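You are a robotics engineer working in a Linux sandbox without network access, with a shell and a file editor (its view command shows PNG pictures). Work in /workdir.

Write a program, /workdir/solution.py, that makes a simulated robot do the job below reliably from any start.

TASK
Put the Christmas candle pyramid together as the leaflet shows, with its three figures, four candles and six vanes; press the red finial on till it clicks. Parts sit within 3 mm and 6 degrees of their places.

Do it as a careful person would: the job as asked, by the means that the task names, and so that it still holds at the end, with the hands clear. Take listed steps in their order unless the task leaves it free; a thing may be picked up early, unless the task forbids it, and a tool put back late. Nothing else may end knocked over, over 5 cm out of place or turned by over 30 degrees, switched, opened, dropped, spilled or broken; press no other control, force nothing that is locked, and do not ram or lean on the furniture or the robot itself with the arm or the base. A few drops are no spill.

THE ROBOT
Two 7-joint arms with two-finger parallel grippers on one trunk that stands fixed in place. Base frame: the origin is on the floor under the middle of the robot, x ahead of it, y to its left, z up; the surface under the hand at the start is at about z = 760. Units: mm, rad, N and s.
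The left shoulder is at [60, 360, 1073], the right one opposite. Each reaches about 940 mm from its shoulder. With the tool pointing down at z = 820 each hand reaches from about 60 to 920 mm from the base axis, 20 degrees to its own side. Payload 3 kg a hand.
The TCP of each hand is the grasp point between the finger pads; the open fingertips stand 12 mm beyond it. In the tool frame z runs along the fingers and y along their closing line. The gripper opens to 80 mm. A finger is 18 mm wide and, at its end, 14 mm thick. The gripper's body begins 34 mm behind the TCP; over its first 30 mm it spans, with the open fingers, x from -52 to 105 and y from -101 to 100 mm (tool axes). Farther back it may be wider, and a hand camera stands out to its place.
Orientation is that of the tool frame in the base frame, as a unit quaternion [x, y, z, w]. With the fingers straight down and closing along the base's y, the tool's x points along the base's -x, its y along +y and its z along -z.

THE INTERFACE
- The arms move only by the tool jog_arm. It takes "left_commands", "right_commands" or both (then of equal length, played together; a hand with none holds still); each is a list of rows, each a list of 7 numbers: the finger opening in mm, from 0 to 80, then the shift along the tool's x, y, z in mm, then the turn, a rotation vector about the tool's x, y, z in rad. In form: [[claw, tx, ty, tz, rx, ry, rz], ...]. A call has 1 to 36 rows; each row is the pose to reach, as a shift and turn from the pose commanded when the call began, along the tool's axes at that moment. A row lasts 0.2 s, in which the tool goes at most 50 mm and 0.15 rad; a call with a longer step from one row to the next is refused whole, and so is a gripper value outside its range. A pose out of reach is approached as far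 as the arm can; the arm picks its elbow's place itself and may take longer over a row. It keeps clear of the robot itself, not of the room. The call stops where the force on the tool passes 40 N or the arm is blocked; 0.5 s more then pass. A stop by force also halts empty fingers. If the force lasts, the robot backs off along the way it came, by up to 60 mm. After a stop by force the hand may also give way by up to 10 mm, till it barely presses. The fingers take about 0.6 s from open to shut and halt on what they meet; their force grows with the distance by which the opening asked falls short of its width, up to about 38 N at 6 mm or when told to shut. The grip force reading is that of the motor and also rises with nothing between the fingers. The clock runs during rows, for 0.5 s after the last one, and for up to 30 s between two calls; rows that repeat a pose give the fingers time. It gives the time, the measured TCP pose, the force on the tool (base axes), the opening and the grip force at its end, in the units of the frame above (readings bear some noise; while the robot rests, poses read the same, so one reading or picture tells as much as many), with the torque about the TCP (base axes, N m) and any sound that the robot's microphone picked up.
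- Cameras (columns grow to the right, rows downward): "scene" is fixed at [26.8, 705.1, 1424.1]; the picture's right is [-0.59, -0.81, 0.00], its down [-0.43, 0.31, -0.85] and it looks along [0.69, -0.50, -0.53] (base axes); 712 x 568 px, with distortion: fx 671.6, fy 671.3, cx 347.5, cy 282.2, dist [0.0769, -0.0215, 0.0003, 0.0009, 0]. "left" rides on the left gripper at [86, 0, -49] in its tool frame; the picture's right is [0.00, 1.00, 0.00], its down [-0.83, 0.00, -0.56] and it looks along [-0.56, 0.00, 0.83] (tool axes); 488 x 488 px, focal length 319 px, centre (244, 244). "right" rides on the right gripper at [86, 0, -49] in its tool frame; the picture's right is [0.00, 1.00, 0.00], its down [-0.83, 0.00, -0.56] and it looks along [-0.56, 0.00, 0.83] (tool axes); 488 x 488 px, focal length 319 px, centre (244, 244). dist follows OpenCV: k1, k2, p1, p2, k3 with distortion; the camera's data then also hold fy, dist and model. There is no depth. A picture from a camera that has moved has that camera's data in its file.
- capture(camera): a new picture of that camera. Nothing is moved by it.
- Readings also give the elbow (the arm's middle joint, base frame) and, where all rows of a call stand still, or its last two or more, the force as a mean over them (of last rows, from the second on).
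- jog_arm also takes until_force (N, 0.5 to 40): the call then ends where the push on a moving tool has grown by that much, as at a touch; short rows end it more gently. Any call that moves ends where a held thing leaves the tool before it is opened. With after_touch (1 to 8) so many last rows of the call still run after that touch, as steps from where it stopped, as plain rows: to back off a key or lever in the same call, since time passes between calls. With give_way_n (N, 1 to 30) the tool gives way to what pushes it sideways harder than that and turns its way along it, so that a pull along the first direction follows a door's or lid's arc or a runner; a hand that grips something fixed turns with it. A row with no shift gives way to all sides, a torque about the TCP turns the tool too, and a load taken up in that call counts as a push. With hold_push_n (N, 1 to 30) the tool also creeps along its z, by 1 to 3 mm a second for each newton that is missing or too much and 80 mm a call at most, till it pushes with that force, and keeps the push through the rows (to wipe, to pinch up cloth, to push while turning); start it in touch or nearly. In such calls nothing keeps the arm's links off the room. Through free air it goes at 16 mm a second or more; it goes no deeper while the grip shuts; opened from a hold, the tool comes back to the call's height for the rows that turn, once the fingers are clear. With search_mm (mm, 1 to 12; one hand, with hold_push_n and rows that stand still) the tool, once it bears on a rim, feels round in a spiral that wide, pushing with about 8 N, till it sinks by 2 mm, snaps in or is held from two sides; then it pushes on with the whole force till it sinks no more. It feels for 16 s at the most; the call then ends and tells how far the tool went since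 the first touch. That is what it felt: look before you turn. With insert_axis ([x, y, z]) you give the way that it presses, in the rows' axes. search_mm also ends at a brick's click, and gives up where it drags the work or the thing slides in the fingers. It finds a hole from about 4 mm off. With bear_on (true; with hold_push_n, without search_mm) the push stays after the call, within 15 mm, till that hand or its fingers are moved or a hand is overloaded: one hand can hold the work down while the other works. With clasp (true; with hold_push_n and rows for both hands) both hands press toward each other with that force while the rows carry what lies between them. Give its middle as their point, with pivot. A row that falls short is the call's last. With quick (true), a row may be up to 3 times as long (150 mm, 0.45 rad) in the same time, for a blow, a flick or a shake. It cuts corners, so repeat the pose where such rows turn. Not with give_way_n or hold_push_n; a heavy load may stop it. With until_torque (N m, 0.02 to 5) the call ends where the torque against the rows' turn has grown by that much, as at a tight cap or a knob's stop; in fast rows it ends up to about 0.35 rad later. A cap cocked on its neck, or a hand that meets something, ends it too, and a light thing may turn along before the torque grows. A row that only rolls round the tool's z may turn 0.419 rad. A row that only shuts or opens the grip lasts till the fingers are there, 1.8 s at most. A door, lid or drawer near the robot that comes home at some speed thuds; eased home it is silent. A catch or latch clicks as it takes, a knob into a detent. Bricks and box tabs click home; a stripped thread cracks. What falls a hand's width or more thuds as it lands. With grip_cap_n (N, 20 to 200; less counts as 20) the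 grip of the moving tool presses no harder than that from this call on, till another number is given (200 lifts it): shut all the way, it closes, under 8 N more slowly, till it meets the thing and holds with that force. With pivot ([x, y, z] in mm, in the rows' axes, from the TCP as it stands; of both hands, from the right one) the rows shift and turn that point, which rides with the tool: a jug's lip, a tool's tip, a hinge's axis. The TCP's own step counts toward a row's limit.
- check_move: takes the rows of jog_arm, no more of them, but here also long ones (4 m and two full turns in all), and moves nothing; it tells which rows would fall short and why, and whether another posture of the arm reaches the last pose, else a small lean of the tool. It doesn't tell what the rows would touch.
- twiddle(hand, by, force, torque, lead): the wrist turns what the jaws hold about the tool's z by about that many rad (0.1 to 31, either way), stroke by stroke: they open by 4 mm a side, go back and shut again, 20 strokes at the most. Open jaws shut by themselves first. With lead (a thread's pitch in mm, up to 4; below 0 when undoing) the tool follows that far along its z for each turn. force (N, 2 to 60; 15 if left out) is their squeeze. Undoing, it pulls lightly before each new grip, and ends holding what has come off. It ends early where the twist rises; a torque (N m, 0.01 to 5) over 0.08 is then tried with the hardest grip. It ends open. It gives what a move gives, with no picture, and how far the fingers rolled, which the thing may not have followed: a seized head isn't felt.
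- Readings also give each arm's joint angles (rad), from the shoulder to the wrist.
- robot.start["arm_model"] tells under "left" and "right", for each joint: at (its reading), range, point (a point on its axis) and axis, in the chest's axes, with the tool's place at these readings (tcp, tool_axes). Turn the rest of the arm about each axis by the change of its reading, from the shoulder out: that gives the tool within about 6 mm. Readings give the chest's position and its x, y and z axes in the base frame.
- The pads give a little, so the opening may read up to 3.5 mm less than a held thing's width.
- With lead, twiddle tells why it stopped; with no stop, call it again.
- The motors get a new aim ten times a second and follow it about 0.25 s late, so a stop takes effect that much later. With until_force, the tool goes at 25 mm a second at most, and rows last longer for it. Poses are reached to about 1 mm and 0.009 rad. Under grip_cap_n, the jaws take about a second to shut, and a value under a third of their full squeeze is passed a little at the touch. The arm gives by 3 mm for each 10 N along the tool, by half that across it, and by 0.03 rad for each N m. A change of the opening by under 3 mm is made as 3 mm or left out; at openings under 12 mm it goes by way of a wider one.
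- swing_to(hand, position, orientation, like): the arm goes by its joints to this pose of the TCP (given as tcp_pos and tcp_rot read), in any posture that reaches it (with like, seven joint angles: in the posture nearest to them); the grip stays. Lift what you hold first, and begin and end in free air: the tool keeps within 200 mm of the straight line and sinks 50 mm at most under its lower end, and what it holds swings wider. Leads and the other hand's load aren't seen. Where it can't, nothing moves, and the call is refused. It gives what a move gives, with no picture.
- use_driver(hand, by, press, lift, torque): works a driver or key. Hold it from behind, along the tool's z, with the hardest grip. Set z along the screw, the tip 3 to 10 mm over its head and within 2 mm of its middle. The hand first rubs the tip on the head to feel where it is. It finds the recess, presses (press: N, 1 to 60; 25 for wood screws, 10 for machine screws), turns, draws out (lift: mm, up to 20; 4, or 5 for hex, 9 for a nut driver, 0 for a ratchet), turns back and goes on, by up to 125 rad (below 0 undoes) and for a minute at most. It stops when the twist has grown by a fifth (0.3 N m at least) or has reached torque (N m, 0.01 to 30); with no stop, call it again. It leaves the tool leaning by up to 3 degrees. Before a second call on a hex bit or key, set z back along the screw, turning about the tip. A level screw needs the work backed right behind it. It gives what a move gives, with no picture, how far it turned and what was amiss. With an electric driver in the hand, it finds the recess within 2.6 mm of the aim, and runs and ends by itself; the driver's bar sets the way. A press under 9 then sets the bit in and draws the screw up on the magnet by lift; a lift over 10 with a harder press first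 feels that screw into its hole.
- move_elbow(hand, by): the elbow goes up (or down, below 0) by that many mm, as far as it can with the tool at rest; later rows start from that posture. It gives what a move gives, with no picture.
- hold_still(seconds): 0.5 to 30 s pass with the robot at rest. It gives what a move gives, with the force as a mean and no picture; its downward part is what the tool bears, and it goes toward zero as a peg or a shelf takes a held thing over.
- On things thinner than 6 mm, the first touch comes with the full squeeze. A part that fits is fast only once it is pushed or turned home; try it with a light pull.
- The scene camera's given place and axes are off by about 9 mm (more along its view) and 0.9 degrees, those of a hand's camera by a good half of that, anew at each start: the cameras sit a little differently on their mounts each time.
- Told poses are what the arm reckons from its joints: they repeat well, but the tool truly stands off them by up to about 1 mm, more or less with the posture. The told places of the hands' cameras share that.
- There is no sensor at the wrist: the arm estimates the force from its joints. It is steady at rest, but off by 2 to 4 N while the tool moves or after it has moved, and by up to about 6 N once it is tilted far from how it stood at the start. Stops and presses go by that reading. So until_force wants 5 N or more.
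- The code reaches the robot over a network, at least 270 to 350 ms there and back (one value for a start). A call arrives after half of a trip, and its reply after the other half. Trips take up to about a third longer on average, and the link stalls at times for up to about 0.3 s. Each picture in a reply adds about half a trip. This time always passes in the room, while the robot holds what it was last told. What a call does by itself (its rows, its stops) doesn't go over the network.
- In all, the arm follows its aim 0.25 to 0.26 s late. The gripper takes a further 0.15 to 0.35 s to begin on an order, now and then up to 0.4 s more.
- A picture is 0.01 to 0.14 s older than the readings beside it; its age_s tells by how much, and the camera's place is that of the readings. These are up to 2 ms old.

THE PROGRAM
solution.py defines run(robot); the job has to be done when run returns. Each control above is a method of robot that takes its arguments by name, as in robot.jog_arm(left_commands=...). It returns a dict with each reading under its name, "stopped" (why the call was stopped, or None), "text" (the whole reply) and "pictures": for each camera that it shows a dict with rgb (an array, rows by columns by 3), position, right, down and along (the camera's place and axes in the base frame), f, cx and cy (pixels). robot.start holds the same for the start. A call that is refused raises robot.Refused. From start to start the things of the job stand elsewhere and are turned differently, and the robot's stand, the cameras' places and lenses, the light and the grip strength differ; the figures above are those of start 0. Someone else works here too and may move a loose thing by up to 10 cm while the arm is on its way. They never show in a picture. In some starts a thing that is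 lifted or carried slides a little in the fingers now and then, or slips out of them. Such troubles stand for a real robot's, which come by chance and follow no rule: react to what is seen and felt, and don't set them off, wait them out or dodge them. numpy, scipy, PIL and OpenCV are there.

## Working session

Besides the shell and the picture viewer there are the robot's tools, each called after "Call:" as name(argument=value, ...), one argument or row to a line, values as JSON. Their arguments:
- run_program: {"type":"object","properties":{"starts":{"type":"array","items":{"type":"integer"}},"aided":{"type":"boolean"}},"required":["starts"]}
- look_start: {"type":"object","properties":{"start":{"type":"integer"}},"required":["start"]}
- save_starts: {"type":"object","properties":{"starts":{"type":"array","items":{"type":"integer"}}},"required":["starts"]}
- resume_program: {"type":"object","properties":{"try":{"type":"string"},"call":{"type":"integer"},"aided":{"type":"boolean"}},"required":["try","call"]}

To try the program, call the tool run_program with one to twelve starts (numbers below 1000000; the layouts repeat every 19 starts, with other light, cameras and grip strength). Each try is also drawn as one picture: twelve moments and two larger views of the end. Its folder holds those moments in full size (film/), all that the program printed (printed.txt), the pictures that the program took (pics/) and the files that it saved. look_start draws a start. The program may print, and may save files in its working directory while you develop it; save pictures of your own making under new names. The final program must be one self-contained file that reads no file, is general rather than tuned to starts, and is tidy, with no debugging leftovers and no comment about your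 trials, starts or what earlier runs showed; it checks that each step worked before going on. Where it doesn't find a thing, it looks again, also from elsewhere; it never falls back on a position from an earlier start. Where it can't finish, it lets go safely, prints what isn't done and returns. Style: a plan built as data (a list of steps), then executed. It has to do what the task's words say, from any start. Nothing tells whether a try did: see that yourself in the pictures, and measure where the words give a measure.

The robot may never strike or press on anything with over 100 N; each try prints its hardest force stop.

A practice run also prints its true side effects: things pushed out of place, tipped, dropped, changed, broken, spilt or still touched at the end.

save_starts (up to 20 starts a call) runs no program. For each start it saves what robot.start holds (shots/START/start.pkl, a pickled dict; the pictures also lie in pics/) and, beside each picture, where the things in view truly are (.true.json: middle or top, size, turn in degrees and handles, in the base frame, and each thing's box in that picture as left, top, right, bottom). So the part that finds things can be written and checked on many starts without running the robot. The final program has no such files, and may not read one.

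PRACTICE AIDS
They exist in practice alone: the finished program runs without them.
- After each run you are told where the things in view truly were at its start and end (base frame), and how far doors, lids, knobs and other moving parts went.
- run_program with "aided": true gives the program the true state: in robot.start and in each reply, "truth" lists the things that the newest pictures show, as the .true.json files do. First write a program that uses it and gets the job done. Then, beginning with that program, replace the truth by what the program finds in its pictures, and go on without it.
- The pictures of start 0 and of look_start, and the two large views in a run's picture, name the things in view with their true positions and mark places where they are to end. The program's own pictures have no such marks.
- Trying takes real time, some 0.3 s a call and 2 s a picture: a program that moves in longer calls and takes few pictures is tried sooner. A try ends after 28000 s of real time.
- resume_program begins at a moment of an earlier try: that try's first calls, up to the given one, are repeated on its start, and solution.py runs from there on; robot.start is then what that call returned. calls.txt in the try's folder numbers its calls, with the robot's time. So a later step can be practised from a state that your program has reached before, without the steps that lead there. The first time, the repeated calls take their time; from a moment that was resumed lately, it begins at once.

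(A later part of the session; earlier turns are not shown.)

```bash
cd /workdir && cat src/i_work.py src/z_dev.py
```

```text
# ---------------------------------------------------------------- picking up, handing over and putting in

IN_HAND = (1.5, 0.3, 1.5, 1.5, 3, 1.5)
SEATED = (0.5, 0.5, 0.5, 0.5, 0.5, 3)
SEEN, GLIMPSED = 0.47, 0.15


def agreement(pictures, thing):
    """The share of a thing's edges that the pictures bear out; inner edges that don't show count for little."""
    found, sought = 0.0, 10.0
    for picture, shape, chain in sightings_of(pictures, [thing]):
        _, pixels, normals = visible_edges(picture, shape, chain)
        if len(pixels):
            offset, clear = edge_offsets(picture, pixels, normals, 1.5)
            matched = clear * np.exp(-(offset / 1.1) ** 2)
            inner = picture.sample([pixels + 4 * normals, pixels - 4 * normals], outline_mask(picture, [(shape, chain)])).all(0)
            found, sought = found + matched.sum(), sought + np.where(inner, 0.3 + 0.7 * matched, 1).sum()
    return found / sought


def sightings_of(pictures, things):
    return [(picture, shape, chain) for picture in pictures for shape, chain in picture.covers
            if any(chain[-1] is thing.rest for thing in things)]


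def refit(pictures, things, arms=(), loosely=1.0, reach=3):
    """Corrects the poses of the things, and of the arms, by the pictures; tells how well the first one agrees."""
    free = [thing.play.trust(np.multiply(thing.slack, loosely if thing is things[0] else 1)) for thing in things]
    free += [arm.chain[0].trust((0.6, 0.1)) for arm in arms]
    fit(sightings_of(pictures, things), [each for each in (10, 8, 6, 4, 3, 2, 1.5, 1.5) if each <= reach])
    for guess in free:
        guess.trust(None)
    return agreement(pictures, things[0])


def track(pictures, things, arms=(), nudges=()):
    """Refits the first of the things, which may have moved a little, e.g. by one of the nudges; else it is lost."""
    guesses, same = [thing.play for thing in things] + [arm.chain[0] for arm in arms], np.eye(4)
    before, start, results = [guess.pose for guess in guesses], things[0].pose, []
    for loosely, reach, nudge in [(1, 3, same), (1, 6, same), (3, 10, same)] + [(2, 10, nudge) for nudge in nudges]:
        for guess, pose in zip(guesses, [before[0] @ nudge] + before[1:]):
            guess.pose = pose
        share = refit(pictures, things, arms, loosely, reach)
        share -= min(0.05, apart(things[0].kind, start, things[0].pose) / 200)
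        results.append((share, [guess.pose for guess in guesses]))
        if len(results) > 1 and max(result[0] for result in results) > 0.7:
            break
    share, poses = max(results, key=lambda result: result[0])
    for guess, pose in zip(guesses, poses if share > SEEN else before):
        guess.pose = pose
    if share <= SEEN:
        raise Lost(things[0])


SLIDES = [shift(x, 0, z) @ turn('y', angle) for x, z, angle in (
    (6, 0, 0), (-6, 0, 0), (0, 0, 12), (0, 0, -12), (0, 6, 0), (0, -6, 0), (0, 12, 0), (0, 0, 25), (0, 0, -25))]


def make_room(bench, hold):
    """Parks the other arm if it is in the way of a hold."""
    other = bench.other(hold.arm)
    if not Space(hold.bodies()).lets_pass(other.side, other.joints, other.width, bench.load(other)):
        bench.park(other)


def close_in(bench, hold, offset, helpers=()):
    """Brings the open hand from the gate round the thing, steering by pictures, and shuts it."""
    arm, thing, grip = hold.arm, hold.thing, hold.grip
    if arm.opening > hold.opening + 8:
        bench.clear_off(arm)
        arm.go(opening=hold.opening)
    bench.travel(arm, *hold.gate)
    pictures, away = [bench.look(helper) for helper in helpers], unit(hold.gate[0][:3, 3] - hold.tool[:3, 3])
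    for back in (22, 0):
        pictures.append(bench.look(arm))
        track(pictures, [thing], [arm] if helpers else [])
        tool = thing.pose @ offset
        if distance(tool, hold.tool) > 7 or angle_between(tool, hold.tool) > 10:
            arm.line((hold.gate[0], 10))
            raise Trouble(f'the {thing.kind.name} lies otherwise than planned for')
        arm.go((shift(*back * away) @ tool, 9 if back else 5), opening=hold.opening, **{} if back else {'until_force': 10})
    short = distance(arm.pose, tool)
    if short < 4:
        arm.go(opening=0.0)
    if short >= 4 or not max(0.7, grip.width - 4.5) < arm.width < grip.span + 3:
        thing.misses.append(tool)
        width = arm.width
        let_go(hold)
        raise Trouble(f'the fingers stopped {short:.0f} mm short and {width:.0f} mm wide at the {thing.kind.name}')
    arm.held = thing
    thing.put(arm, arm.pose @ inv(grip.settled), arm.pose, IN_HAND)


def check_hold(bench, arm, nudges=()):
    track([bench.look(arm)], [arm.held], nudges=list(nudges) + SLIDES)


def pick(bench, hold):
    arm = hold.arm
    make_room(bench, hold)
    close_in(bench, hold, inv(hold.thing.pose) @ hold.tool)
    arm.line((shift(*hold.above[:3, 3] - hold.tool[:3, 3]) @ arm.pose, 4), (hold.outlet[0], 12))
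    check_hold(bench, arm, [inv(hold.grip.pose) @ hold.grip.settled])


def let_go(hold):
    """Opens the hand and draws it back to the gate."""
    arm, away = hold.arm, hold.gate[0][:3, 3] - hold.tool[:3, 3]
    arm.held = None
    arm.line((shift(*12 * unit(away)) @ arm.pose, 5), (shift(*away) @ arm.pose, 12), opening=hold.opening)


def hand_over(bench, give, take):
    offset = inv(give.pose) @ take.tool
    make_room(bench, give)
    bench.travel(give.arm, give.tool, give.joints)
    close_in(bench, take, offset, [give.arm])
    let_go(give)
    check_hold(bench, take.arm)


def misfit(thing, seat):
    """How far a thing is from a seat, in mm and degrees, and the spin of it that fits best."""
    spin = min(thing.kind.spins, key=lambda spin: angle_between(thing.pose, seat @ spin))
    off = inv(seat @ spin) @ thing.pose
    angle = tilt_of(off) if thing.kind.round else angle_between(off, np.eye(4))
    return np.linalg.norm(off[:3, 3]), angle, spin


def press_home(arm, name):
    """Pushes the held thing straight down till it clicks."""
    start = arm.pose
    for force in (20, 14):
        arm.go((shift(0, 0, -16) @ start, 0.8), until_force=force)
        if 'click' in arm.reply['text']:
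            break
    else:
        print(f'the {name} did not click')
    arm.go((shift(0, 0, 1) @ arm.pose, 1.5))


def place(bench, hold, step, host):
    """Lines the held thing up over its seat while the other camera watches, lowers it in and lets go."""
    arm, thing, watcher, (base,) = hold.arm, hold.thing, bench.other(hold.arm), bench.all_of(BASE)
    goal, lags = inv(host.pose) @ hold.pose, []
    seat = min(step.seats, key=lambda seat: np.linalg.norm(apply(seat, thing.shape.middle) - apply(goal, thing.shape.middle)))
    mouth = apply(host.pose @ seat, (0, 0, step.mouth))
    beside = [other for other in bench.things if other is not host and other.parent and other.parent not in bench.arms
              and (other.kind in step.guides or other.shape.gap(apply(inv(other.pose), [mouth]))[0] < 15)]

    def pose_at(height, guide=None):
        pose = host.pose @ shift(0, 0, height) @ goal
        if guide:
            axis = bench.all_of(guide)[0].pose
            pose[:3, 3] = apply(axis, (0, 0, (pose[2, 3] - axis[2, 3]) / axis[2, 2]))
        return pose

    def tool_at(height, guide=None):
        return pose_at(height, guide) @ inv(thing.pose) @ arm.pose

    def measure():
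        pictures = [bench.look(arm), bench.look(watcher)]
        track(pictures, [thing, host] + beside, bench.arms, SLIDES)
        return pictures

    def line_up(height, guide, lead):
        for _ in range(5):
            arm.line(*lead, (shift(1, 1, 4) @ tool_at(height, guide), 5), (tool_at(height + 1.5, guide), 2),
                     (tool_at(height, guide), 2), until_force=10)
            measure()
            lags.append(to_vector(inv(arm.told) @ arm.aim))
            arm.lag, lead = arm.told @ from_vector(np.mean(lags, axis=0)) @ inv(arm.told), []
            entry = apply(inv(goal) @ seat, (0, 0, step.mouth - step.depth - HOVER))
            off = apply(thing.pose, entry) - apply(pose_at(height, guide), entry)
            if np.linalg.norm(off[:2]) < step.within and abs(off[2]) < 1 and misfit(thing, host.pose @ seat)[1] < 0.8:
                return

    make_room(bench, hold)
    bench.travel(arm, *hold.outlet)
    skin = apply(shift(0, 0, step.depth + HOVER) @ hold.pose, thing.shape.skin(12))
    points = np.vstack([square_round(mouth, 8), square_round(mouth, 4), skin[np.linspace(0, len(skin) - 1, 8).astype(int)]])
    bench.watch(watcher, points, 150, [hold.tool @ CAMERA], hold.bodies(), [thing, host], 30)
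    if agreement(measure(), base) < GLIMPSED and host is base:
        raise Lost(base)
    for guide, height in step.guides.items():
        line_up(height + HOVER, guide, [(tool_at(step.rise, guide), 9)])
        arm.go((tool_at(height - 6, guide), 1.5), until_force=7)
    lead = []
    for _ in range(step.tries):
        line_up(step.depth + HOVER, None, lead)
        arm.go((tool_at(max(step.depth - 3, 0)), 1.5), (tool_at(min(step.depth, 3) / 2), 4), (tool_at(-1.0), 1.2),
               until_force=7)
        measure()
        gap, angle, spin = misfit(thing, host.pose @ seat)
        if gap <= step.short + step.snap:
            break
        lead = [(shift(0, 0, step.depth + HOVER - gap) @ arm.pose, 3)]
    else:
        arm.line(*lead, (tool_at(step.rise + 3), 4), (hold.outlet[0], 12))
        raise Trouble(f'the {thing.kind.name} stopped {gap:.1f} mm short')
    if step.snap:
        press_home(arm, thing.kind.name)
        measure()
    thing.put(host, thing.pose @ inv(spin), host.pose @ seat, SEATED)
    let_go(hold)
    measure()
    gap, angle, _ = misfit(thing, host.pose @ seat)
    if gap > step.short or angle > step.askew:
        thing.put(None, thing.pose)
        raise Trouble(f'the {thing.kind.name} sits {gap:.1f} mm and {angle:.0f} degrees off')


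def put_down(bench, hold):
    """Lays the held thing on the table."""
    arm, thing = hold.arm, hold.thing
    make_room(bench, hold)
    bench.travel(arm, *hold.outlet)
    check_hold(bench, arm)
    tool = hold.pose @ inv(thing.pose) @ arm.pose
    arm.line((shift(0, 0, HOVER + 2) @ tool, 8))
    arm.go((shift(0, 0, -1) @ tool, 1.2), until_force=6)
    thing.put(None, thing.pose)
    let_go(hold)
    track([bench.look(arm)], [thing])


def turn_by(bench, host, degrees):
    """Turns the turntable or the hub about the spindle, by a thing that sits in it."""
    hold, arc = choose_crank(bench, host, degrees)
    arm, rider = hold.arm, hold.thing
    seated = (host, rider.play, rider.rest, rider.slack)
    make_room(bench, hold)
    make_room(bench, arc[-1])
    close_in(bench, hold, inv(rider.pose) @ hold.tool)
    rider.parent, rider.play, rider.rest, rider.slack = seated
    arm.held, start, tool = None, host.pose, arm.pose
    arm.go(*[(start @ turn('z', angle) @ inv(start) @ tool, 6) for angle in np.linspace(0, degrees, len(arc))[1:]],
           until_force=12)
    host.put(host.parent, start @ turn('z', yaw_of(arm.pose @ inv(tool))), start, host.slack)
    let_go(arc[-1])
    track([bench.look(arm)], [host] + [thing for thing in bench.things if thing.parent is host], [arm])


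# ================================================================ development only
import io, os, pickle, time
np.set_printoptions(precision=2, suppress=True, linewidth=170)
KINDS = {k.name: k for k in list(globals().values()) if isinstance(k, Kind)}
NAMED = {n: globals()[n] for n in ('TABLE_TOP', 'BEYOND', 'UNSEEN', 'PAD', 'FINGER', 'PALM', 'FITTINGS')}


class Proxy:
    def __init__(self, robot, calls=0):
        self.__dict__.update(robot_=robot, calls=calls, start=robot.start, Refused=robot.Refused, last=robot.start)

    def __getattr__(self, name):
        def call(**kw):
            self.calls += 1
            reply = getattr(self.robot_, name)(**kw)
            if 'time' in reply: self.last = reply
            return reply
        return call


class Saver(pickle.Pickler):
    def persistent_id(self, o):
        if isinstance(o, Kind): return ('kind', o.name)
        if isinstance(o, Proxy) or type(o).__name__ == 'Fake': return ('robot', 0)
        if isinstance(o, Shape):
            for n, s in NAMED.items():
                if s is o: return ('named', n)
            for k in KINDS.values():
                if k.shape is o: return ('shape', k.name)


class Loader(pickle.Unpickler):
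    def persistent_load(self, p):
        return {'kind': lambda: KINDS[p[1]], 'robot': lambda: self.robot, 'named': lambda: NAMED[p[1]],
                'shape': lambda: KINDS[p[1]].shape._prepare()}[p[0]]()

    def find_class(self, module, name):
        return globals()[name] if name in globals() and isinstance(globals()[name], type) and 'numpy' not in module else super().find_class(module, name)


def save(obj, name):
    import sys, types
    mod = sys.modules.setdefault(__name__, types.ModuleType(__name__))
    for n, v in list(globals().items()):
        if isinstance(v, type) and getattr(v, '__module__', None) == __name__: setattr(mod, n, v)
    with open(name, 'wb') as f: Saver(f).dump(obj)


def restore(name, robot=None):
    with open(name, 'rb') as f:
        loader = Loader(f); loader.robot = robot
        out = loader.load()
        for t in (out[0] if type(out) is tuple else out).things: vars(t).setdefault('misses', [])
        return out


def pp(T): return '%s yaw %.1f tilt %.1f' % (T[:3, 3], yaw_of(T), tilt_of(T))


def overlay(p, items, size=488, full=True, pad=14):
    pts = [visible_edges(p, s, c, 900)[1] for s, c in items]
    P = np.vstack(pts + [np.zeros((0, 2))])
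    if full or not len(pts[0]): lo = np.zeros(2); w = p.size.max()
    else: Q = pts[0]; w = max((Q.max(0) - Q.min(0)).max() + 2 * pad, 150); lo = (Q.max(0) + Q.min(0)) / 2 - w / 2
    s = size / w
    im = cv2.warpAffine(np.ascontiguousarray(p.rgb.astype('u1')[..., ::-1]), np.array([[s, 0, -lo[0] * s], [0, s, -lo[1] * s]]), (size, size), flags=cv2.INTER_CUBIC)
    im = (255 * (im / 255.) ** 0.8).astype('u1')
    for q in (P - lo) * s: cv2.circle(im, tuple(int(round(v * 8)) for v in q), 6 if s > 2 else 2, (0, 255, 0), -1, cv2.LINE_AA, 3)
    return im


def sheet(ims, cols, name):
    ims = ims + [ims[0] * 0] * (-len(ims) % cols)
    cv2.imwrite(name, np.vstack([np.hstack(ims[i:i + cols]) for i in range(0, len(ims), cols)]))



import json, traceback
G = globals()
LOG = dict(shots=[], quiet=False, taken=[])


def desc(h):
    if isinstance(h, InHand): return 'inhand'
    z = h.tool[:3, 2]; g = inv(h.pose) @ h.tool
    return '%s[w%.0f o%.0f at %s lean %.0f az %.0f]' % (h.arm.side[0], h.grip.width, h.opening, np.round(g[:3, 3]).astype(int), np.degrees(np.arccos(np.clip(-z[2],-1,1))), np.degrees(np.arctan2(-z[1], -z[0])) % 360)


def vec(T): return np.array2string(to_vector(T) * [1, 1, 1, 57.3, 57.3, 57.3], precision=2, suppress_small=True, separator=' ')


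def instrument(robot, log):
    def say(*a): print('%4d %5.0fs' % (robot.calls, robot.last['time']), *a, file=log, flush=True)
    G['say'] = say
    def wrap(owner, name, after):
        get, put = (G.get, G.__setitem__) if owner is None else (lambda n: getattr(owner, n), lambda n, v: setattr(owner, n, v))
        f = get(name)
        if f is None: return
        def g(*a, **k):
            try: r = f(*a, **k)
            except Trouble as e: after(e, *a, **k); raise
            after(r, *a, **k); return r
        put(name, g)
    def on_call(r, arm, control, **k):
        if isinstance(r, Trouble): return say('  REFUSED', r)
        if control == 'capture': return
        rows = k.get(arm.side + '_commands', [])
        extra = [l for l in r['text'].splitlines() if any(w in l.lower() for w in ('sound', 'heard', 'click', 'thud', 'sank', 'touch'))]
        say('   ', arm.side[0], control, len(rows) or '', {a: b for a, b in k.items() if 'commands' not in a and a not in ('hand', 'position', 'like', 'orientation')} or '', 'tcp', np.array(r[arm.side + '_tcp_pos']), 'F', np.array(r[arm.side + '_force']), 'w', r[arm.side + '_grip_width'], 'STOP ' + str(r['stopped']) if r['stopped'] else '', *extra)
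    wrap(Arm, 'call', on_call)
    def on_refit(r, *a, **k): LOG['shares'].append(r)
    LOG['shares'] = []
    wrap(None, 'refit', on_refit)
    def on_track(r, pictures, things, *a, **k):
        t = things[0]; arm = t.parent if isinstance(t.parent, Arm) else None
        say('  track', t.kind.name, 'LOST' if r else '', np.round(np.max(LOG['shares'], 0), 2), 'n%d' % len(LOG['shares']), 'in hand ' + vec(t.play.pose) if arm else pp(t.pose), *(['on host', vec(inv(things[1].pose) @ t.pose)] if len(things) > 1 else []))
        LOG['shares'] = []
        for p in pictures[-2:]:
            im = overlay(p, [(s, c) for th in things for s, c in p.covers if c[-1] is th.rest], 390, False, 40)
            cv2.putText(im, '%d %s' % (robot.calls, t.kind.name), (4, 16), 0, 0.55, (0, 255, 255), 2); LOG['shots'].append(im)
    wrap(None, 'track', on_track)
    def on_choose(r, bench, things, *a, **k):
        if not r: return say('choose NONE', [pp(t.pose) for t in things])
        cost, src, passing, put = r
        say('choose', src.thing.kind.name, 'cost %.1f' % cost, pp(src.thing.pose), desc(src), '=> ' + desc(passing[1]) if passing else '', '->', desc(put))
    wrap(None, 'choose', on_choose)
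    wrap(None, 'choose_any', lambda r, *a: say('choose_any', r and (desc(r), pp(r.thing.pose), 'span %.0f skew %.0f cost %.1f' % (r.grip.span, angle_between(r.grip.pose, r.grip.settled), r.grip.cost))))
    wrap(None, 'press_home', lambda r, arm, *a: say('PRESS', robot.last['text'], list(robot.last)))
    def loud(*a, file=None, **k):
        import builtins
        builtins.print(*a, file=file, **k)
        if file is None: say('PRINT', *a)
    G['print'] = loud
    def on_look(r, bench, *a):
        LOG['taken'].append(r)
        if UNSEEN not in bench.fixed: del LOG['taken'][:-12]
    wrap(Bench, 'look', on_look)
    def on_seek(r, bench, pictures, kind, *a, **k):
        say('seek', kind.name, r if isinstance(r, Trouble) else [('%.2f' % t.score, np.round(t.middle).astype(int).tolist(), round(tilt_of(t.pose))) for t in r])
    wrap(None, 'seek', on_seek)


def run(robot):
    cfg = json.load(open('/workdir/dev.json'))
    robot = Proxy(robot); first = 0; t = time.time(); log = open('log.txt', 'w')
    instrument(robot, log)
    if cfg.get('from'):
        bench, robot.calls, first = restore('/workdir/runs/' + cfg['from'], robot)
        if 'time' not in robot.last: robot.last = {'time': 0}
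    else:
        bench = Bench(robot)
    def checkpoint(k):
        save((bench, robot.calls, k), 'ck%02d.pkl' % k); say('CHECKPOINT', k, 'call', robot.calls, 'real %.0f' % (time.time() - t))
    def flush(name):
        if LOG['shots']: sheet(LOG['shots'][:40], 5 if len(LOG['shots']) < 21 else 6, name)
        LOG['shots'] = []
    k = -1
    try:
        if not cfg.get('from'):
            try: survey(bench)
            finally:
                taken = LOG['taken']
                sheet([overlay(p, [(t.shape, t.chain) for t in bench.things], 330) for p in taken[4:]], 6, 'survey.png')
                if cfg.get('keep'):
                    for p in taken: p.rgb = p.rgb.astype('f2')
                    save((bench, taken), 'survey.pkl')
            taken = None
            checkpoint(0)
        if cfg.get('exec'): exec(open('/workdir/' + cfg['exec']).read(), dict(G, bench=bench, robot=robot))
        for k in range(first, min(len(PLAN), cfg.get('until', 99))):
            LOG['taken'] = []
            with contextlib.suppress(*[] if PLAN[k].needed else [Trouble]):
                if k not in cfg.get('skip', []): carry_out(bench, PLAN[k])
            flush('step%02d.png' % k); checkpoint(k + 1)
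        if cfg.get('until', 99) >= len(PLAN): stand_back(bench)
        print('ALL STEPS DONE')
    except Exception as e:
        print('FAILED at step', k, repr(e) if isinstance(e, Trouble) else traceback.format_exc()[-1500:])
    finally:
        flush('last.png')
        if k >= 0: save((bench, LOG['taken'][-30:]), 'last.pkl')
        import resource
        print('calls', robot.calls, 'sim', robot.last['time'], 'real %.0f' % (time.time() - t), 'cpu %.0f' % time.process_time(), 'MB', resource.getrusage(0).ru_maxrss // 1024)
```

```bash
cd /workdir && ls runs/023_start62 | head -60; tail -40 runs/023_start62/log.txt | cut -c1-220; cat tmp/sw.py; cat devlib.py | head -60; cat ed.py; cat p2.py; nproc; free -g
```

```text
calls.txt
ck00.pkl
ck01.pkl
ck02.pkl
ck03.pkl
ck04.pkl
ck05.pkl
ck06.pkl
ck07.pkl
ck08.pkl
ck09.pkl
ck10.pkl
ck11.pkl
ck12.pkl
ck13.pkl
ck14.pkl
ck15.pkl
film
film.png
last.pkl
last.png
log.txt
pics
printed.txt
solution.py
step00.png
step01.png
step02.png
step03.png
step04.png
step05.png
step06.png
step07.png
step08.png
step09.png
step10.png
step11.png
step12.png
step13.png
step14.png
survey.png
 537   975s   track vane  0.85 n2 in hand [-0.78 -0.    0.88  0.22  0.03  0.33] on host [-14.88  25.85  35.33   0.06   0.32 119.57]
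 538   979s     r jog_arm 11 {'until_force': 7} tcp [799.1 134.7 969.7] F [ 1.  -1.4 -2.6] w 11.6 
 540   979s   track vane  0.85 n2 in hand [-0.87  0.    0.95  0.26  0.19  0.36] on host [-15.22  25.73  16.55   1.31  -0.16 119.8 ]
 541   984s     r jog_arm 9  tcp [ 760.8  115.8 1018.7] F [ 0.8 -1.9 -2.9] w 28.6 
 543   984s   track vane  0.63 n12 [798.64 133.89 954.77] yaw 26.0 tilt 3.5 on host [-15.3   25.72  17.3   -1.99   1.75 120.1 ]
 543   984s CHECKPOINT 15 call 543 real 1389
 543   984s choose vane cost 6.9 [ 773.01 -261.17  784.97] yaw 0.1 tilt 2.7 r[w12 o28 at [ 6  0 15] lean 13 az 1]  -> r[w12 o28 at [ 6  0 15] lean 9 az 204]
 544   990s     r swing_to   tcp [ 824.9 -106.9  976.6] F [-0.9 -2.2 -1.9] w 28.6 
 545   993s     r swing_to   tcp [ 791.3 -260.5  851.7] F [-0.3 -0.9 -1.2] w 28.6 
 546   993s   track vane  0.86 n2 [ 773.31 -262.99  785.37] yaw -0.1 tilt 2.7
 547   996s     r jog_arm 5  tcp [ 785.  -262.2  821.2] F [ 0.  -2.4 -0.9] w 28.6 
 548   996s   track vane  0.85 n2 [ 773.06 -263.    786.19] yaw -0.1 tilt 3.2
 549   998s     r jog_arm 5 {'until_force': 10} tcp [ 780.1 -262.2  800.9] F [-0.9 -2.6  0.1] w 28.6 
 550  1000s     r jog_arm 1  tcp [ 779.2 -262.3  801.2] F [-2.3 -2.6  0.8] w 11.4 
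 551  1002s     r jog_arm 8  tcp [ 778.9 -261.   852.1] F [-0.1 -1.  -0.2] w 11.4 
 552  1002s   track vane  0.71 n13 in hand [-1.65  0.22  1.86  1.27 -2.65  0.66]
 552  1002s choose vane cost 3.8 [ 774.86 -260.73  835.51] yaw -0.3 tilt 1.5 inhand  -> r[w12 o28 at [ 4  0 18] lean 11 az 198]
 553  1006s     r swing_to   tcp [770.3 -79.6 985.1] F [-1.  -1.8  0.1] w 11.4 
 554  1009s     r swing_to   tcp [ 722.2   93.4 1014.7] F [ 0.6 -1.7 -1.1] w 11.4 
 554  1009s PRINT put a vane on the hub: the left camera finds no place to look from
 554  1009s choose vane cost 3.8 [726.22  95.07 997.24] yaw -154.3 tilt 1.1 inhand  -> r[w12 o28 at [ 4  0 18] lean 11 az 198]
 555  1011s     r swing_to   tcp [ 721.9   93.6 1014.4] F [ 0.8 -1.8 -1.2] w 11.4 
 555  1011s PRINT put a vane on the hub: the left camera finds no place to look from
 555  1011s choose vane cost 3.8 [725.89  95.23 996.93] yaw -154.3 tilt 1.3 inhand  -> r[w12 o28 at [ 4  0 18] lean 11 az 198]
 556  1013s     r swing_to   tcp [ 721.9   93.6 1014.3] F [ 1.  -1.8 -1.1] w 11.4 
 556  1013s PRINT put a vane on the hub: the left camera finds no place to look from
 556  1013s choose vane cost 3.8 [725.89  95.23 996.83] yaw -154.3 tilt 1.3 inhand  -> r[w12 o28 at [ 4  0 18] lean 11 az 198]
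 557  1014s     r swing_to   tcp [ 721.9   93.6 1014.4] F [ 0.9 -1.8 -1.3] w 11.4 
 557  1014s PRINT put a vane on the hub: the left camera finds no place to look from
 557  1014s choose vane cost 3.8 [725.89  95.23 996.93] yaw -154.3 tilt 1.3 inhand  -> r[w12 o28 at [ 4  0 18] lean 11 az 198]
 558  1016s     r swing_to   tcp [ 721.9   93.6 1014.4] F [ 0.9 -1.6 -1.3] w 11.4 
 558  1016s PRINT put a vane on the hub: the left camera finds no place to look from
 558  1016s choose vane cost 3.8 [725.89  95.23 996.93] yaw -154.3 tilt 1.3 inhand  -> r[w12 o28 at [ 4  0 18] lean 11 az 198]
 559  1018s     r swing_to   tcp [ 721.9   93.6 1014.4] F [ 0.8 -1.9 -1.1] w 11.4 
 559  1018s PRINT put a vane on the hub: the left camera finds no place to look from
 559  1018s choose vane cost 3.8 [725.89  95.23 996.93] yaw -154.3 tilt 1.3 inhand  -> r[w12 o28 at [ 4  0 18] lean 11 az 198]
 560  1020s     r swing_to   tcp [ 721.9   93.6 1014.4] F [ 1.1 -1.8 -1.1] w 11.4 
 560  1020s PRINT put a vane on the hub: the left camera finds no place to look from
 560  1020s PRINT FAILED at step 15 Trouble('the left camera finds no place to look from')
 560  1020s PRINT calls 560 sim 1019.7 real 1425 cpu 142 MB 363
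import sys; sys.path.insert(0,'.')
from devlib import *
import solution as S
class Stop(Exception): pass
for s,k in ((58,18),(59,19),(60,21),(67,16)):
    bench,_=restore(f'runs/023_start{s}/last.pkl')
    def swing(arm,joints,pose):
        o=bench.other(arm)
        print(s,arm.side,'from',arm.joints,arm.pose[:3,3],'\n   to',joints,pose[:3,3],'\n   other',o.joints,o.pose[:3,3])
        sp=Space(arm_bodies(o.side,o.joints,o.pose,o.width)); room=Space(bench.bodies())
        for f in np.linspace(0,1,9):
            q=arm.joints+f*(joints-arm.joints); T,c,r=links(arm.side,q)
            line=arm.pose[:3,3]+f*(pose[:3,3]-arm.pose[:3,3])
            print('   %.2f'%f,T[:3,3],'off line %.0f'%np.linalg.norm(T[:3,3]-line),'other arm %.0f hand %.0f'%(sp.gap(c,r,200),sp.hand_gap(T,arm.width,True,200)),'room arm %.0f hand %.0f'%(room.gap(c,r,200),room.hand_gap(T,arm.width,True,200)),'elbow',c[0].round(),'wrist',c[8].round(), 'min z of hand %.0f'%apply(T,KNUCKLES)[:,2].min())
        raise Stop
    Arm.swing=swing
    try: PLAN[k].advance(bench)
    except Stop: pass
from solution import *
import json,glob,sys
def survey_of(run):
    bench,taken=restore(f'runs/{run}/survey.pkl')
    for p in taken: p.rgb=p.rgb.astype('f4')
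    return bench,taken
def truth(s):
    d={}
    for f in glob.glob(f'shots/{s%19}/pics/*.true.json'):
        for t in json.load(open(f))['things']: d[(t['name'],tuple(t['centre']))]=t
    return list(d.values())
def wire(shape):
    E=[]
    for s in shape.solids:
        h=ConvexHull(s)
        for i,nb in enumerate(h.neighbors):
            for j in nb:
                if j>i and h.equations[i,:3]@h.equations[j,:3]<.9999:
                    a,b=[v for v in h.simplices[i] if v in h.simplices[j]]; E.append(np.r_[s[a],s[b],h.equations[i,:3],h.equations[j,:3],0])
    return Shape(E)
def sub(p,a,b):
    s=open('src/'+p).read(); assert s.count(a)==1,(p,a,s.count(a)); open('src/'+p,'w').write(s.replace(a,b))
def between(p,a,b,new):
    s=open('src/'+p).read(); i=s.index(a); j=s.index(b,i) if b else len(s); open('src/'+p,'w').write(s[:i]+new+s[j:])
"""Runs PLAN offline on a detected world with ideal actions."""
from devlib import *
import solution as S
out=[]
def hold_(h): h.arm.chain=[Guess(h.tool@inv(h.arm.bias.pose)),h.arm.bias]; h.arm.width=h.grip.width-1; h.arm.held=h.thing; h.thing.put(h.arm,h.arm.pose@inv(h.grip.settled))
def pick(bench,h): out.append('(%d,%d t%d) '%(*h.thing.middle[:2],tilt_of(h.thing.pose))+desc(h)+(' ROUGH skew %d'%angle_between(h.grip.pose,h.grip.settled) if h.grip not in h.thing.kind.grips else '')); hold_(h)
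def hand_over(bench,g,t): out.append('=> '+desc(t)); g.arm.held=None; hold_(t)
def put_down(bench,h): out.append('DOWN (%d,%d t%d)'%(*h.pose[:2,3],tilt_of(h.pose))); h.arm.held=None; h.thing.put(None,h.pose)
def place(bench,h,step,host):
    d=h.pose[:3,3]-bench.things[0].middle; z=h.tool[:3,2]
    out.append('-> az%d lean %d/%d o%d'%(np.degrees(np.arctan2(d[1],d[0]))%360,np.degrees(np.arccos(np.clip(-z[2],-1,1))),np.degrees(np.arctan2(-z[1],-z[0]))%360,h.opening-h.grip.width)); h.arm.held=None
    seat=min(step.seats,key=lambda s:np.linalg.norm(apply(host.pose@s,h.thing.shape.middle)-apply(h.pose,h.thing.shape.middle))); h.thing.put(host,host.pose@seat)
def turn_by(bench,host,deg):
    h,arc=choose_crank(bench,host,deg); out.append('CRANK %d '%deg+desc(h)); host.put(host.parent,host.pose@turn('z',deg))
for f in (pick,hand_over,put_down,place,turn_by): setattr(S,f.__name__,f)
def simulate(bench,only=(),short=False):
    for step in PLAN:
        t=time.time(); out.clear()
        try:
            if only and step.kind.name not in only: raise Trouble('skip')
            for _ in range(9):
                if step.advance(bench): break
            else: raise Trouble('LOOP')
        except Trouble as e:
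            out.append('FAIL '+str(e))
            if isinstance(step,Put):
                th=([a.held for a in bench.arms if a.held]+[x for x in bench.all_of(step.kind) if not x.parent])[0]; out.append(pp(th.pose))
                th.put(bench.all_of(step.host)[0],step.free_seats(bench)[-1])
                for a in bench.arms: a.held=None
        line=' '.join(out)
        if out and 'skip' not in line and not (short and len(out)==2 and 'FAIL' not in line): print('%-9s %2.0fs'%(step.kind.name,time.time()-t),line,flush=True)
if __name__=='__main__':
  for s in [a for a in sys.argv[1:] if a[0].isdigit()]:
    bench=restore(f'tmp/bench{s}.pkl' if s.isdigit() else f'runs/{s}/ck00.pkl'); bench=bench[0] if type(bench) is tuple else bench
    for t in bench.things: t.put(None,grounded(t.kind,min((t.pose@l for l in t.kind.likenesses),key=lambda p:angle_between(p,FACING))))
    print('start',s,'by',round(bench.things[0].middle[1])); simulate(bench,[a for a in sys.argv[1:] if a[0].isalpha()],'-s' in sys.argv)
2
               total        used        free      shared  buff/cache   available
Mem:               3           0           3           0           0           3
Swap:              0           0           0
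```

```bash
cd /workdir && grep -n "PRINT\|REFUSED" runs/023_start*/log.txt | cut -c1-230 | head -100
```

```text
runs/023_start57/log.txt:175: 199   422s PRINT put a bear on the turntable: no bear can be picked up
runs/023_start57/log.txt:178: 199   422s PRINT put a bear on the turntable: no bear can be picked up
runs/023_start57/log.txt:181: 199   422s PRINT put a bear on the turntable: no bear can be picked up
runs/023_start57/log.txt:184: 199   422s PRINT put a bear on the turntable: no bear can be picked up
runs/023_start57/log.txt:187: 199   422s PRINT put a bear on the turntable: no bear can be picked up
runs/023_start57/log.txt:190: 199   422s PRINT put a bear on the turntable: no bear can be picked up
runs/023_start57/log.txt:193: 199   422s PRINT put a bear on the turntable: no bear can be picked up
runs/023_start57/log.txt:194: 199   422s PRINT FAILED at step 5 Trouble('no bear can be picked up')
runs/023_start57/log.txt:195: 199   422s PRINT calls 199 sim 421.5 real 743 cpu 119 MB 386
runs/023_start58/log.txt:555: 602  1046s   REFUSED swing_to was refused: it found no way there; nothing moved
runs/023_start58/log.txt:556: 602  1046s PRINT put a vane on the hub: swing_to was refused: it found no way there; nothing moved
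runs/023_start58/log.txt:558: 603  1046s   REFUSED swing_to was refused: it found no way there; nothing moved
runs/023_start58/log.txt:559: 603  1046s PRINT put a vane on the hub: swing_to was refused: it found no way there; nothing moved
runs/023_start58/log.txt:561: 604  1046s   REFUSED swing_to was refused: it found no way there; nothing moved
runs/023_start58/log.txt:562: 604  1046s PRINT put a vane on the hub: swing_to was refused: it found no way there; nothing moved
runs/023_start58/log.txt:564: 605  1046s   REFUSED swing_to was refused: it found no way there; nothing moved
runs/023_start58/log.txt:565: 605  1046s PRINT put a vane on the hub: swing_to was refused: it found no way there; nothing moved
runs/023_start58/log.txt:567: 606  1046s   REFUSED swing_to was refused: it found no way there; nothing moved
runs/023_start58/log.txt:568: 606  1046s PRINT put a vane on the hub: swing_to was refused: it found no way there; nothing moved
runs/023_start58/log.txt:570: 607  1046s   REFUSED swing_to was refused: it found no way there; nothing moved
runs/023_start58/log.txt:571: 607  1046s PRINT put a vane on the hub: swing_to was refused: it found no way there; nothing moved
runs/023_start58/log.txt:573: 608  1046s   REFUSED swing_to was refused: it found no way there; nothing moved
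runs/023_start58/log.txt:574: 608  1046s PRINT put a vane on the hub: swing_to was refused: it found no way there; nothing moved
runs/023_start58/log.txt:575: 608  1046s PRINT FAILED at step 18 Trouble('swing_to was refused: it found no way there; nothing moved')
runs/023_start58/log.txt:576: 608  1046s PRINT calls 608 sim 1046.4 real 1546 cpu 133 MB 370
runs/023_start59/log.txt:115: 131   262s   REFUSED swing_to was refused: it found no way there; nothing moved
runs/023_start59/log.txt:116: 131   262s PRINT put a spruce on the turntable: swing_to was refused: it found no way there; nothing moved
runs/023_start59/log.txt:623: 657  1177s   REFUSED swing_to was refused: it found no way there; nothing moved
runs/023_start59/log.txt:624: 657  1177s PRINT put a vane on the hub: swing_to was refused: it found no way there; nothing moved
runs/023_start59/log.txt:626: 658  1177s   REFUSED swing_to was refused: it found no way there; nothing moved
runs/023_start59/log.txt:627: 658  1177s PRINT put a vane on the hub: swing_to was refused: it found no way there; nothing moved
runs/023_start59/log.txt:629: 659  1177s   REFUSED swing_to was refused: it found no way there; nothing moved
runs/023_start59/log.txt:630: 659  1177s PRINT put a vane on the hub: swing_to was refused: it found no way there; nothing moved
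runs/023_start59/log.txt:632: 660  1177s   REFUSED swing_to was refused: it found no way there; nothing moved
runs/023_start59/log.txt:633: 660  1177s PRINT put a vane on the hub: swing_to was refused: it found no way there; nothing moved
runs/023_start59/log.txt:635: 661  1177s   REFUSED swing_to was refused: it found no way there; nothing moved
runs/023_start59/log.txt:636: 661  1177s PRINT put a vane on the hub: swing_to was refused: it found no way there; nothing moved
runs/023_start59/log.txt:638: 662  1177s   REFUSED swing_to was refused: it found no way there; nothing moved
runs/023_start59/log.txt:639: 662  1177s PRINT put a vane on the hub: swing_to was refused: it found no way there; nothing moved
runs/023_start59/log.txt:641: 663  1177s   REFUSED swing_to was refused: it found no way there; nothing moved
runs/023_start59/log.txt:642: 663  1177s PRINT put a vane on the hub: swing_to was refused: it found no way there; nothing moved
runs/023_start59/log.txt:643: 663  1177s PRINT FAILED at step 19 Trouble('swing_to was refused: it found no way there; nothing moved')
runs/023_start59/log.txt:644: 663  1177s PRINT calls 663 sim 1176.8 real 1694 cpu 178 MB 360
runs/023_start60/log.txt:665: 715  1332s   REFUSED swing_to was refused: it found no way there; nothing moved
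runs/023_start60/log.txt:666: 715  1332s PRINT put a finial on the spindle: swing_to was refused: it found no way there; nothing moved
runs/023_start60/log.txt:668: 716  1332s   REFUSED swing_to was refused: it found no way there; nothing moved
runs/023_start60/log.txt:669: 716  1332s PRINT put a finial on the spindle: swing_to was refused: it found no way there; nothing moved
runs/023_start60/log.txt:671: 717  1332s   REFUSED swing_to was refused: it found no way there; nothing moved
runs/023_start60/log.txt:672: 717  1332s PRINT put a finial on the spindle: swing_to was refused: it found no way there; nothing moved
runs/023_start60/log.txt:674: 718  1332s   REFUSED swing_to was refused: it found no way there; nothing moved
runs/023_start60/log.txt:675: 718  1332s PRINT put a finial on the spindle: swing_to was refused: it found no way there; nothing moved
runs/023_start60/log.txt:677: 719  1332s   REFUSED swing_to was refused: it found no way there; nothing moved
runs/023_start60/log.txt:678: 719  1332s PRINT put a finial on the spindle: swing_to was refused: it found no way there; nothing moved
runs/023_start60/log.txt:680: 720  1332s   REFUSED swing_to was refused: it found no way there; nothing moved
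runs/023_start60/log.txt:681: 720  1332s PRINT put a finial on the spindle: swing_to was refused: it found no way there; nothing moved
runs/023_start60/log.txt:683: 721  1332s   REFUSED swing_to was refused: it found no way there; nothing moved
runs/023_start60/log.txt:684: 721  1332s PRINT put a finial on the spindle: swing_to was refused: it found no way there; nothing moved
runs/023_start60/log.txt:685: 721  1332s PRINT FAILED at step 21 Trouble('swing_to was refused: it found no way there; nothing moved')
runs/023_start60/log.txt:686: 721  1332s PRINT calls 721 sim 1331.5 real 1882 cpu 209 MB 358
runs/023_start61/log.txt:202: 225   428s PRINT put a bear on the turntable: the bear sits 0.8 mm and 5 degrees off
runs/023_start61/log.txt:669: 716  1248s PRINT put a finial on the spindle: the finial is not where it was
runs/023_start61/log.txt:714: 764  1347s PRINT the finial did not click
runs/023_start61/log.txt:743: 772  1360s PRINT ALL STEPS DONE
runs/023_start61/log.txt:744: 772  1360s PRINT calls 772 sim 1360.0 real 1881 cpu 170 MB 363
runs/023_start62/log.txt:248: 271   504s PRINT put a beam on the base: the beam is not where it was
runs/023_start62/log.txt:261: 284   542s   REFUSED swing_to was refused: it found no way there; nothing moved
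runs/023_start62/log.txt:498: 554  1009s PRINT put a vane on the hub: the left camera finds no place to look from
runs/023_start62/log.txt:501: 555  1011s PRINT put a vane on the hub: the left camera finds no place to look from
runs/023_start62/log.txt:504: 556  1013s PRINT put a vane on the hub: the left camera finds no place to look from
runs/023_start62/log.txt:507: 557  1014s PRINT put a vane on the hub: the left camera finds no place to look from
runs/023_start62/log.txt:510: 558  1016s PRINT put a vane on the hub: the left camera finds no place to look from
runs/023_start62/log.txt:513: 559  1018s PRINT put a vane on the hub: the left camera finds no place to look from
runs/023_start62/log.txt:516: 560  1020s PRINT put a vane on the hub: the left camera finds no place to look from
runs/023_start62/log.txt:517: 560  1020s PRINT FAILED at step 15 Trouble('the left camera finds no place to look from')
runs/023_start62/log.txt:518: 560  1020s PRINT calls 560 sim 1019.7 real 1425 cpu 142 MB 363
runs/023_start63/log.txt:655: 690  1214s PRINT put a finial on the spindle: the finial is not where it was
runs/023_start63/log.txt:673: 708  1264s PRINT put a finial on the spindle: the finial lies otherwise than planned for
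runs/023_start63/log.txt:699: 736  1310s PRINT the finial did not click
runs/023_start63/log.txt:728: 744  1325s PRINT ALL STEPS DONE
runs/023_start63/log.txt:729: 744  1325s PRINT calls 744 sim 1324.9 real 1866 cpu 164 MB 368
runs/023_start64/log.txt:109: 128   270s PRINT put a spruce on the turntable: the spruce is not where it was
runs/023_start64/log.txt:142: 163   339s PRINT put a spruce on the turntable: the spruce is not where it was
runs/023_start64/log.txt:150: 171   354s PRINT put a spruce on the turntable: the spruce is not where it was
runs/023_start64/log.txt:158: 179   370s PRINT put a spruce on the turntable: the spruce is not where it was
runs/023_start64/log.txt:166: 187   386s PRINT put a spruce on the turntable: the spruce is not where it was
runs/023_start64/log.txt:174: 195   400s PRINT put a spruce on the turntable: the spruce is not where it was
runs/023_start64/log.txt:182: 203   415s PRINT put a spruce on the turntable: the spruce is not where it was
runs/023_start64/log.txt:190: 211   430s PRINT put a spruce on the turntable: the spruce is not where it was
runs/023_start64/log.txt:191: 211   430s PRINT FAILED at step 3 Lost('the spruce is not where it was')
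runs/023_start64/log.txt:192: 211   430s PRINT calls 211 sim 430.2 real 766 cpu 115 MB 365
runs/023_start65/log.txt:633: 677  1172s PRINT put a vane on the hub: the vane is not where it was
runs/023_start65/log.txt:695: 740  1306s PRINT put a finial on the spindle: the finial is not where it was
runs/023_start65/log.txt:706: 750  1327s PRINT put a finial on the spindle: the finial is not where it was
runs/023_start65/log.txt:747: 793  1403s PRINT the finial did not click
runs/023_start65/log.txt:776: 801  1418s PRINT ALL STEPS DONE
runs/023_start65/log.txt:777: 801  1418s PRINT calls 801 sim 1418.1 real 1984 cpu 184 MB 367
runs/023_start66/log.txt:711: 772  1393s PRINT the finial did not click
runs/023_start66/log.txt:736: 778  1398s PRINT put a finial on the spindle: the finial is not where it was
runs/023_start66/log.txt:781: 852  1566s PRINT FAILED at step 21 Trouble('a finial was not found')
runs/023_start66/log.txt:782: 852  1566s PRINT calls 852 sim 1565.7 real 2130 cpu 214 MB 369
```

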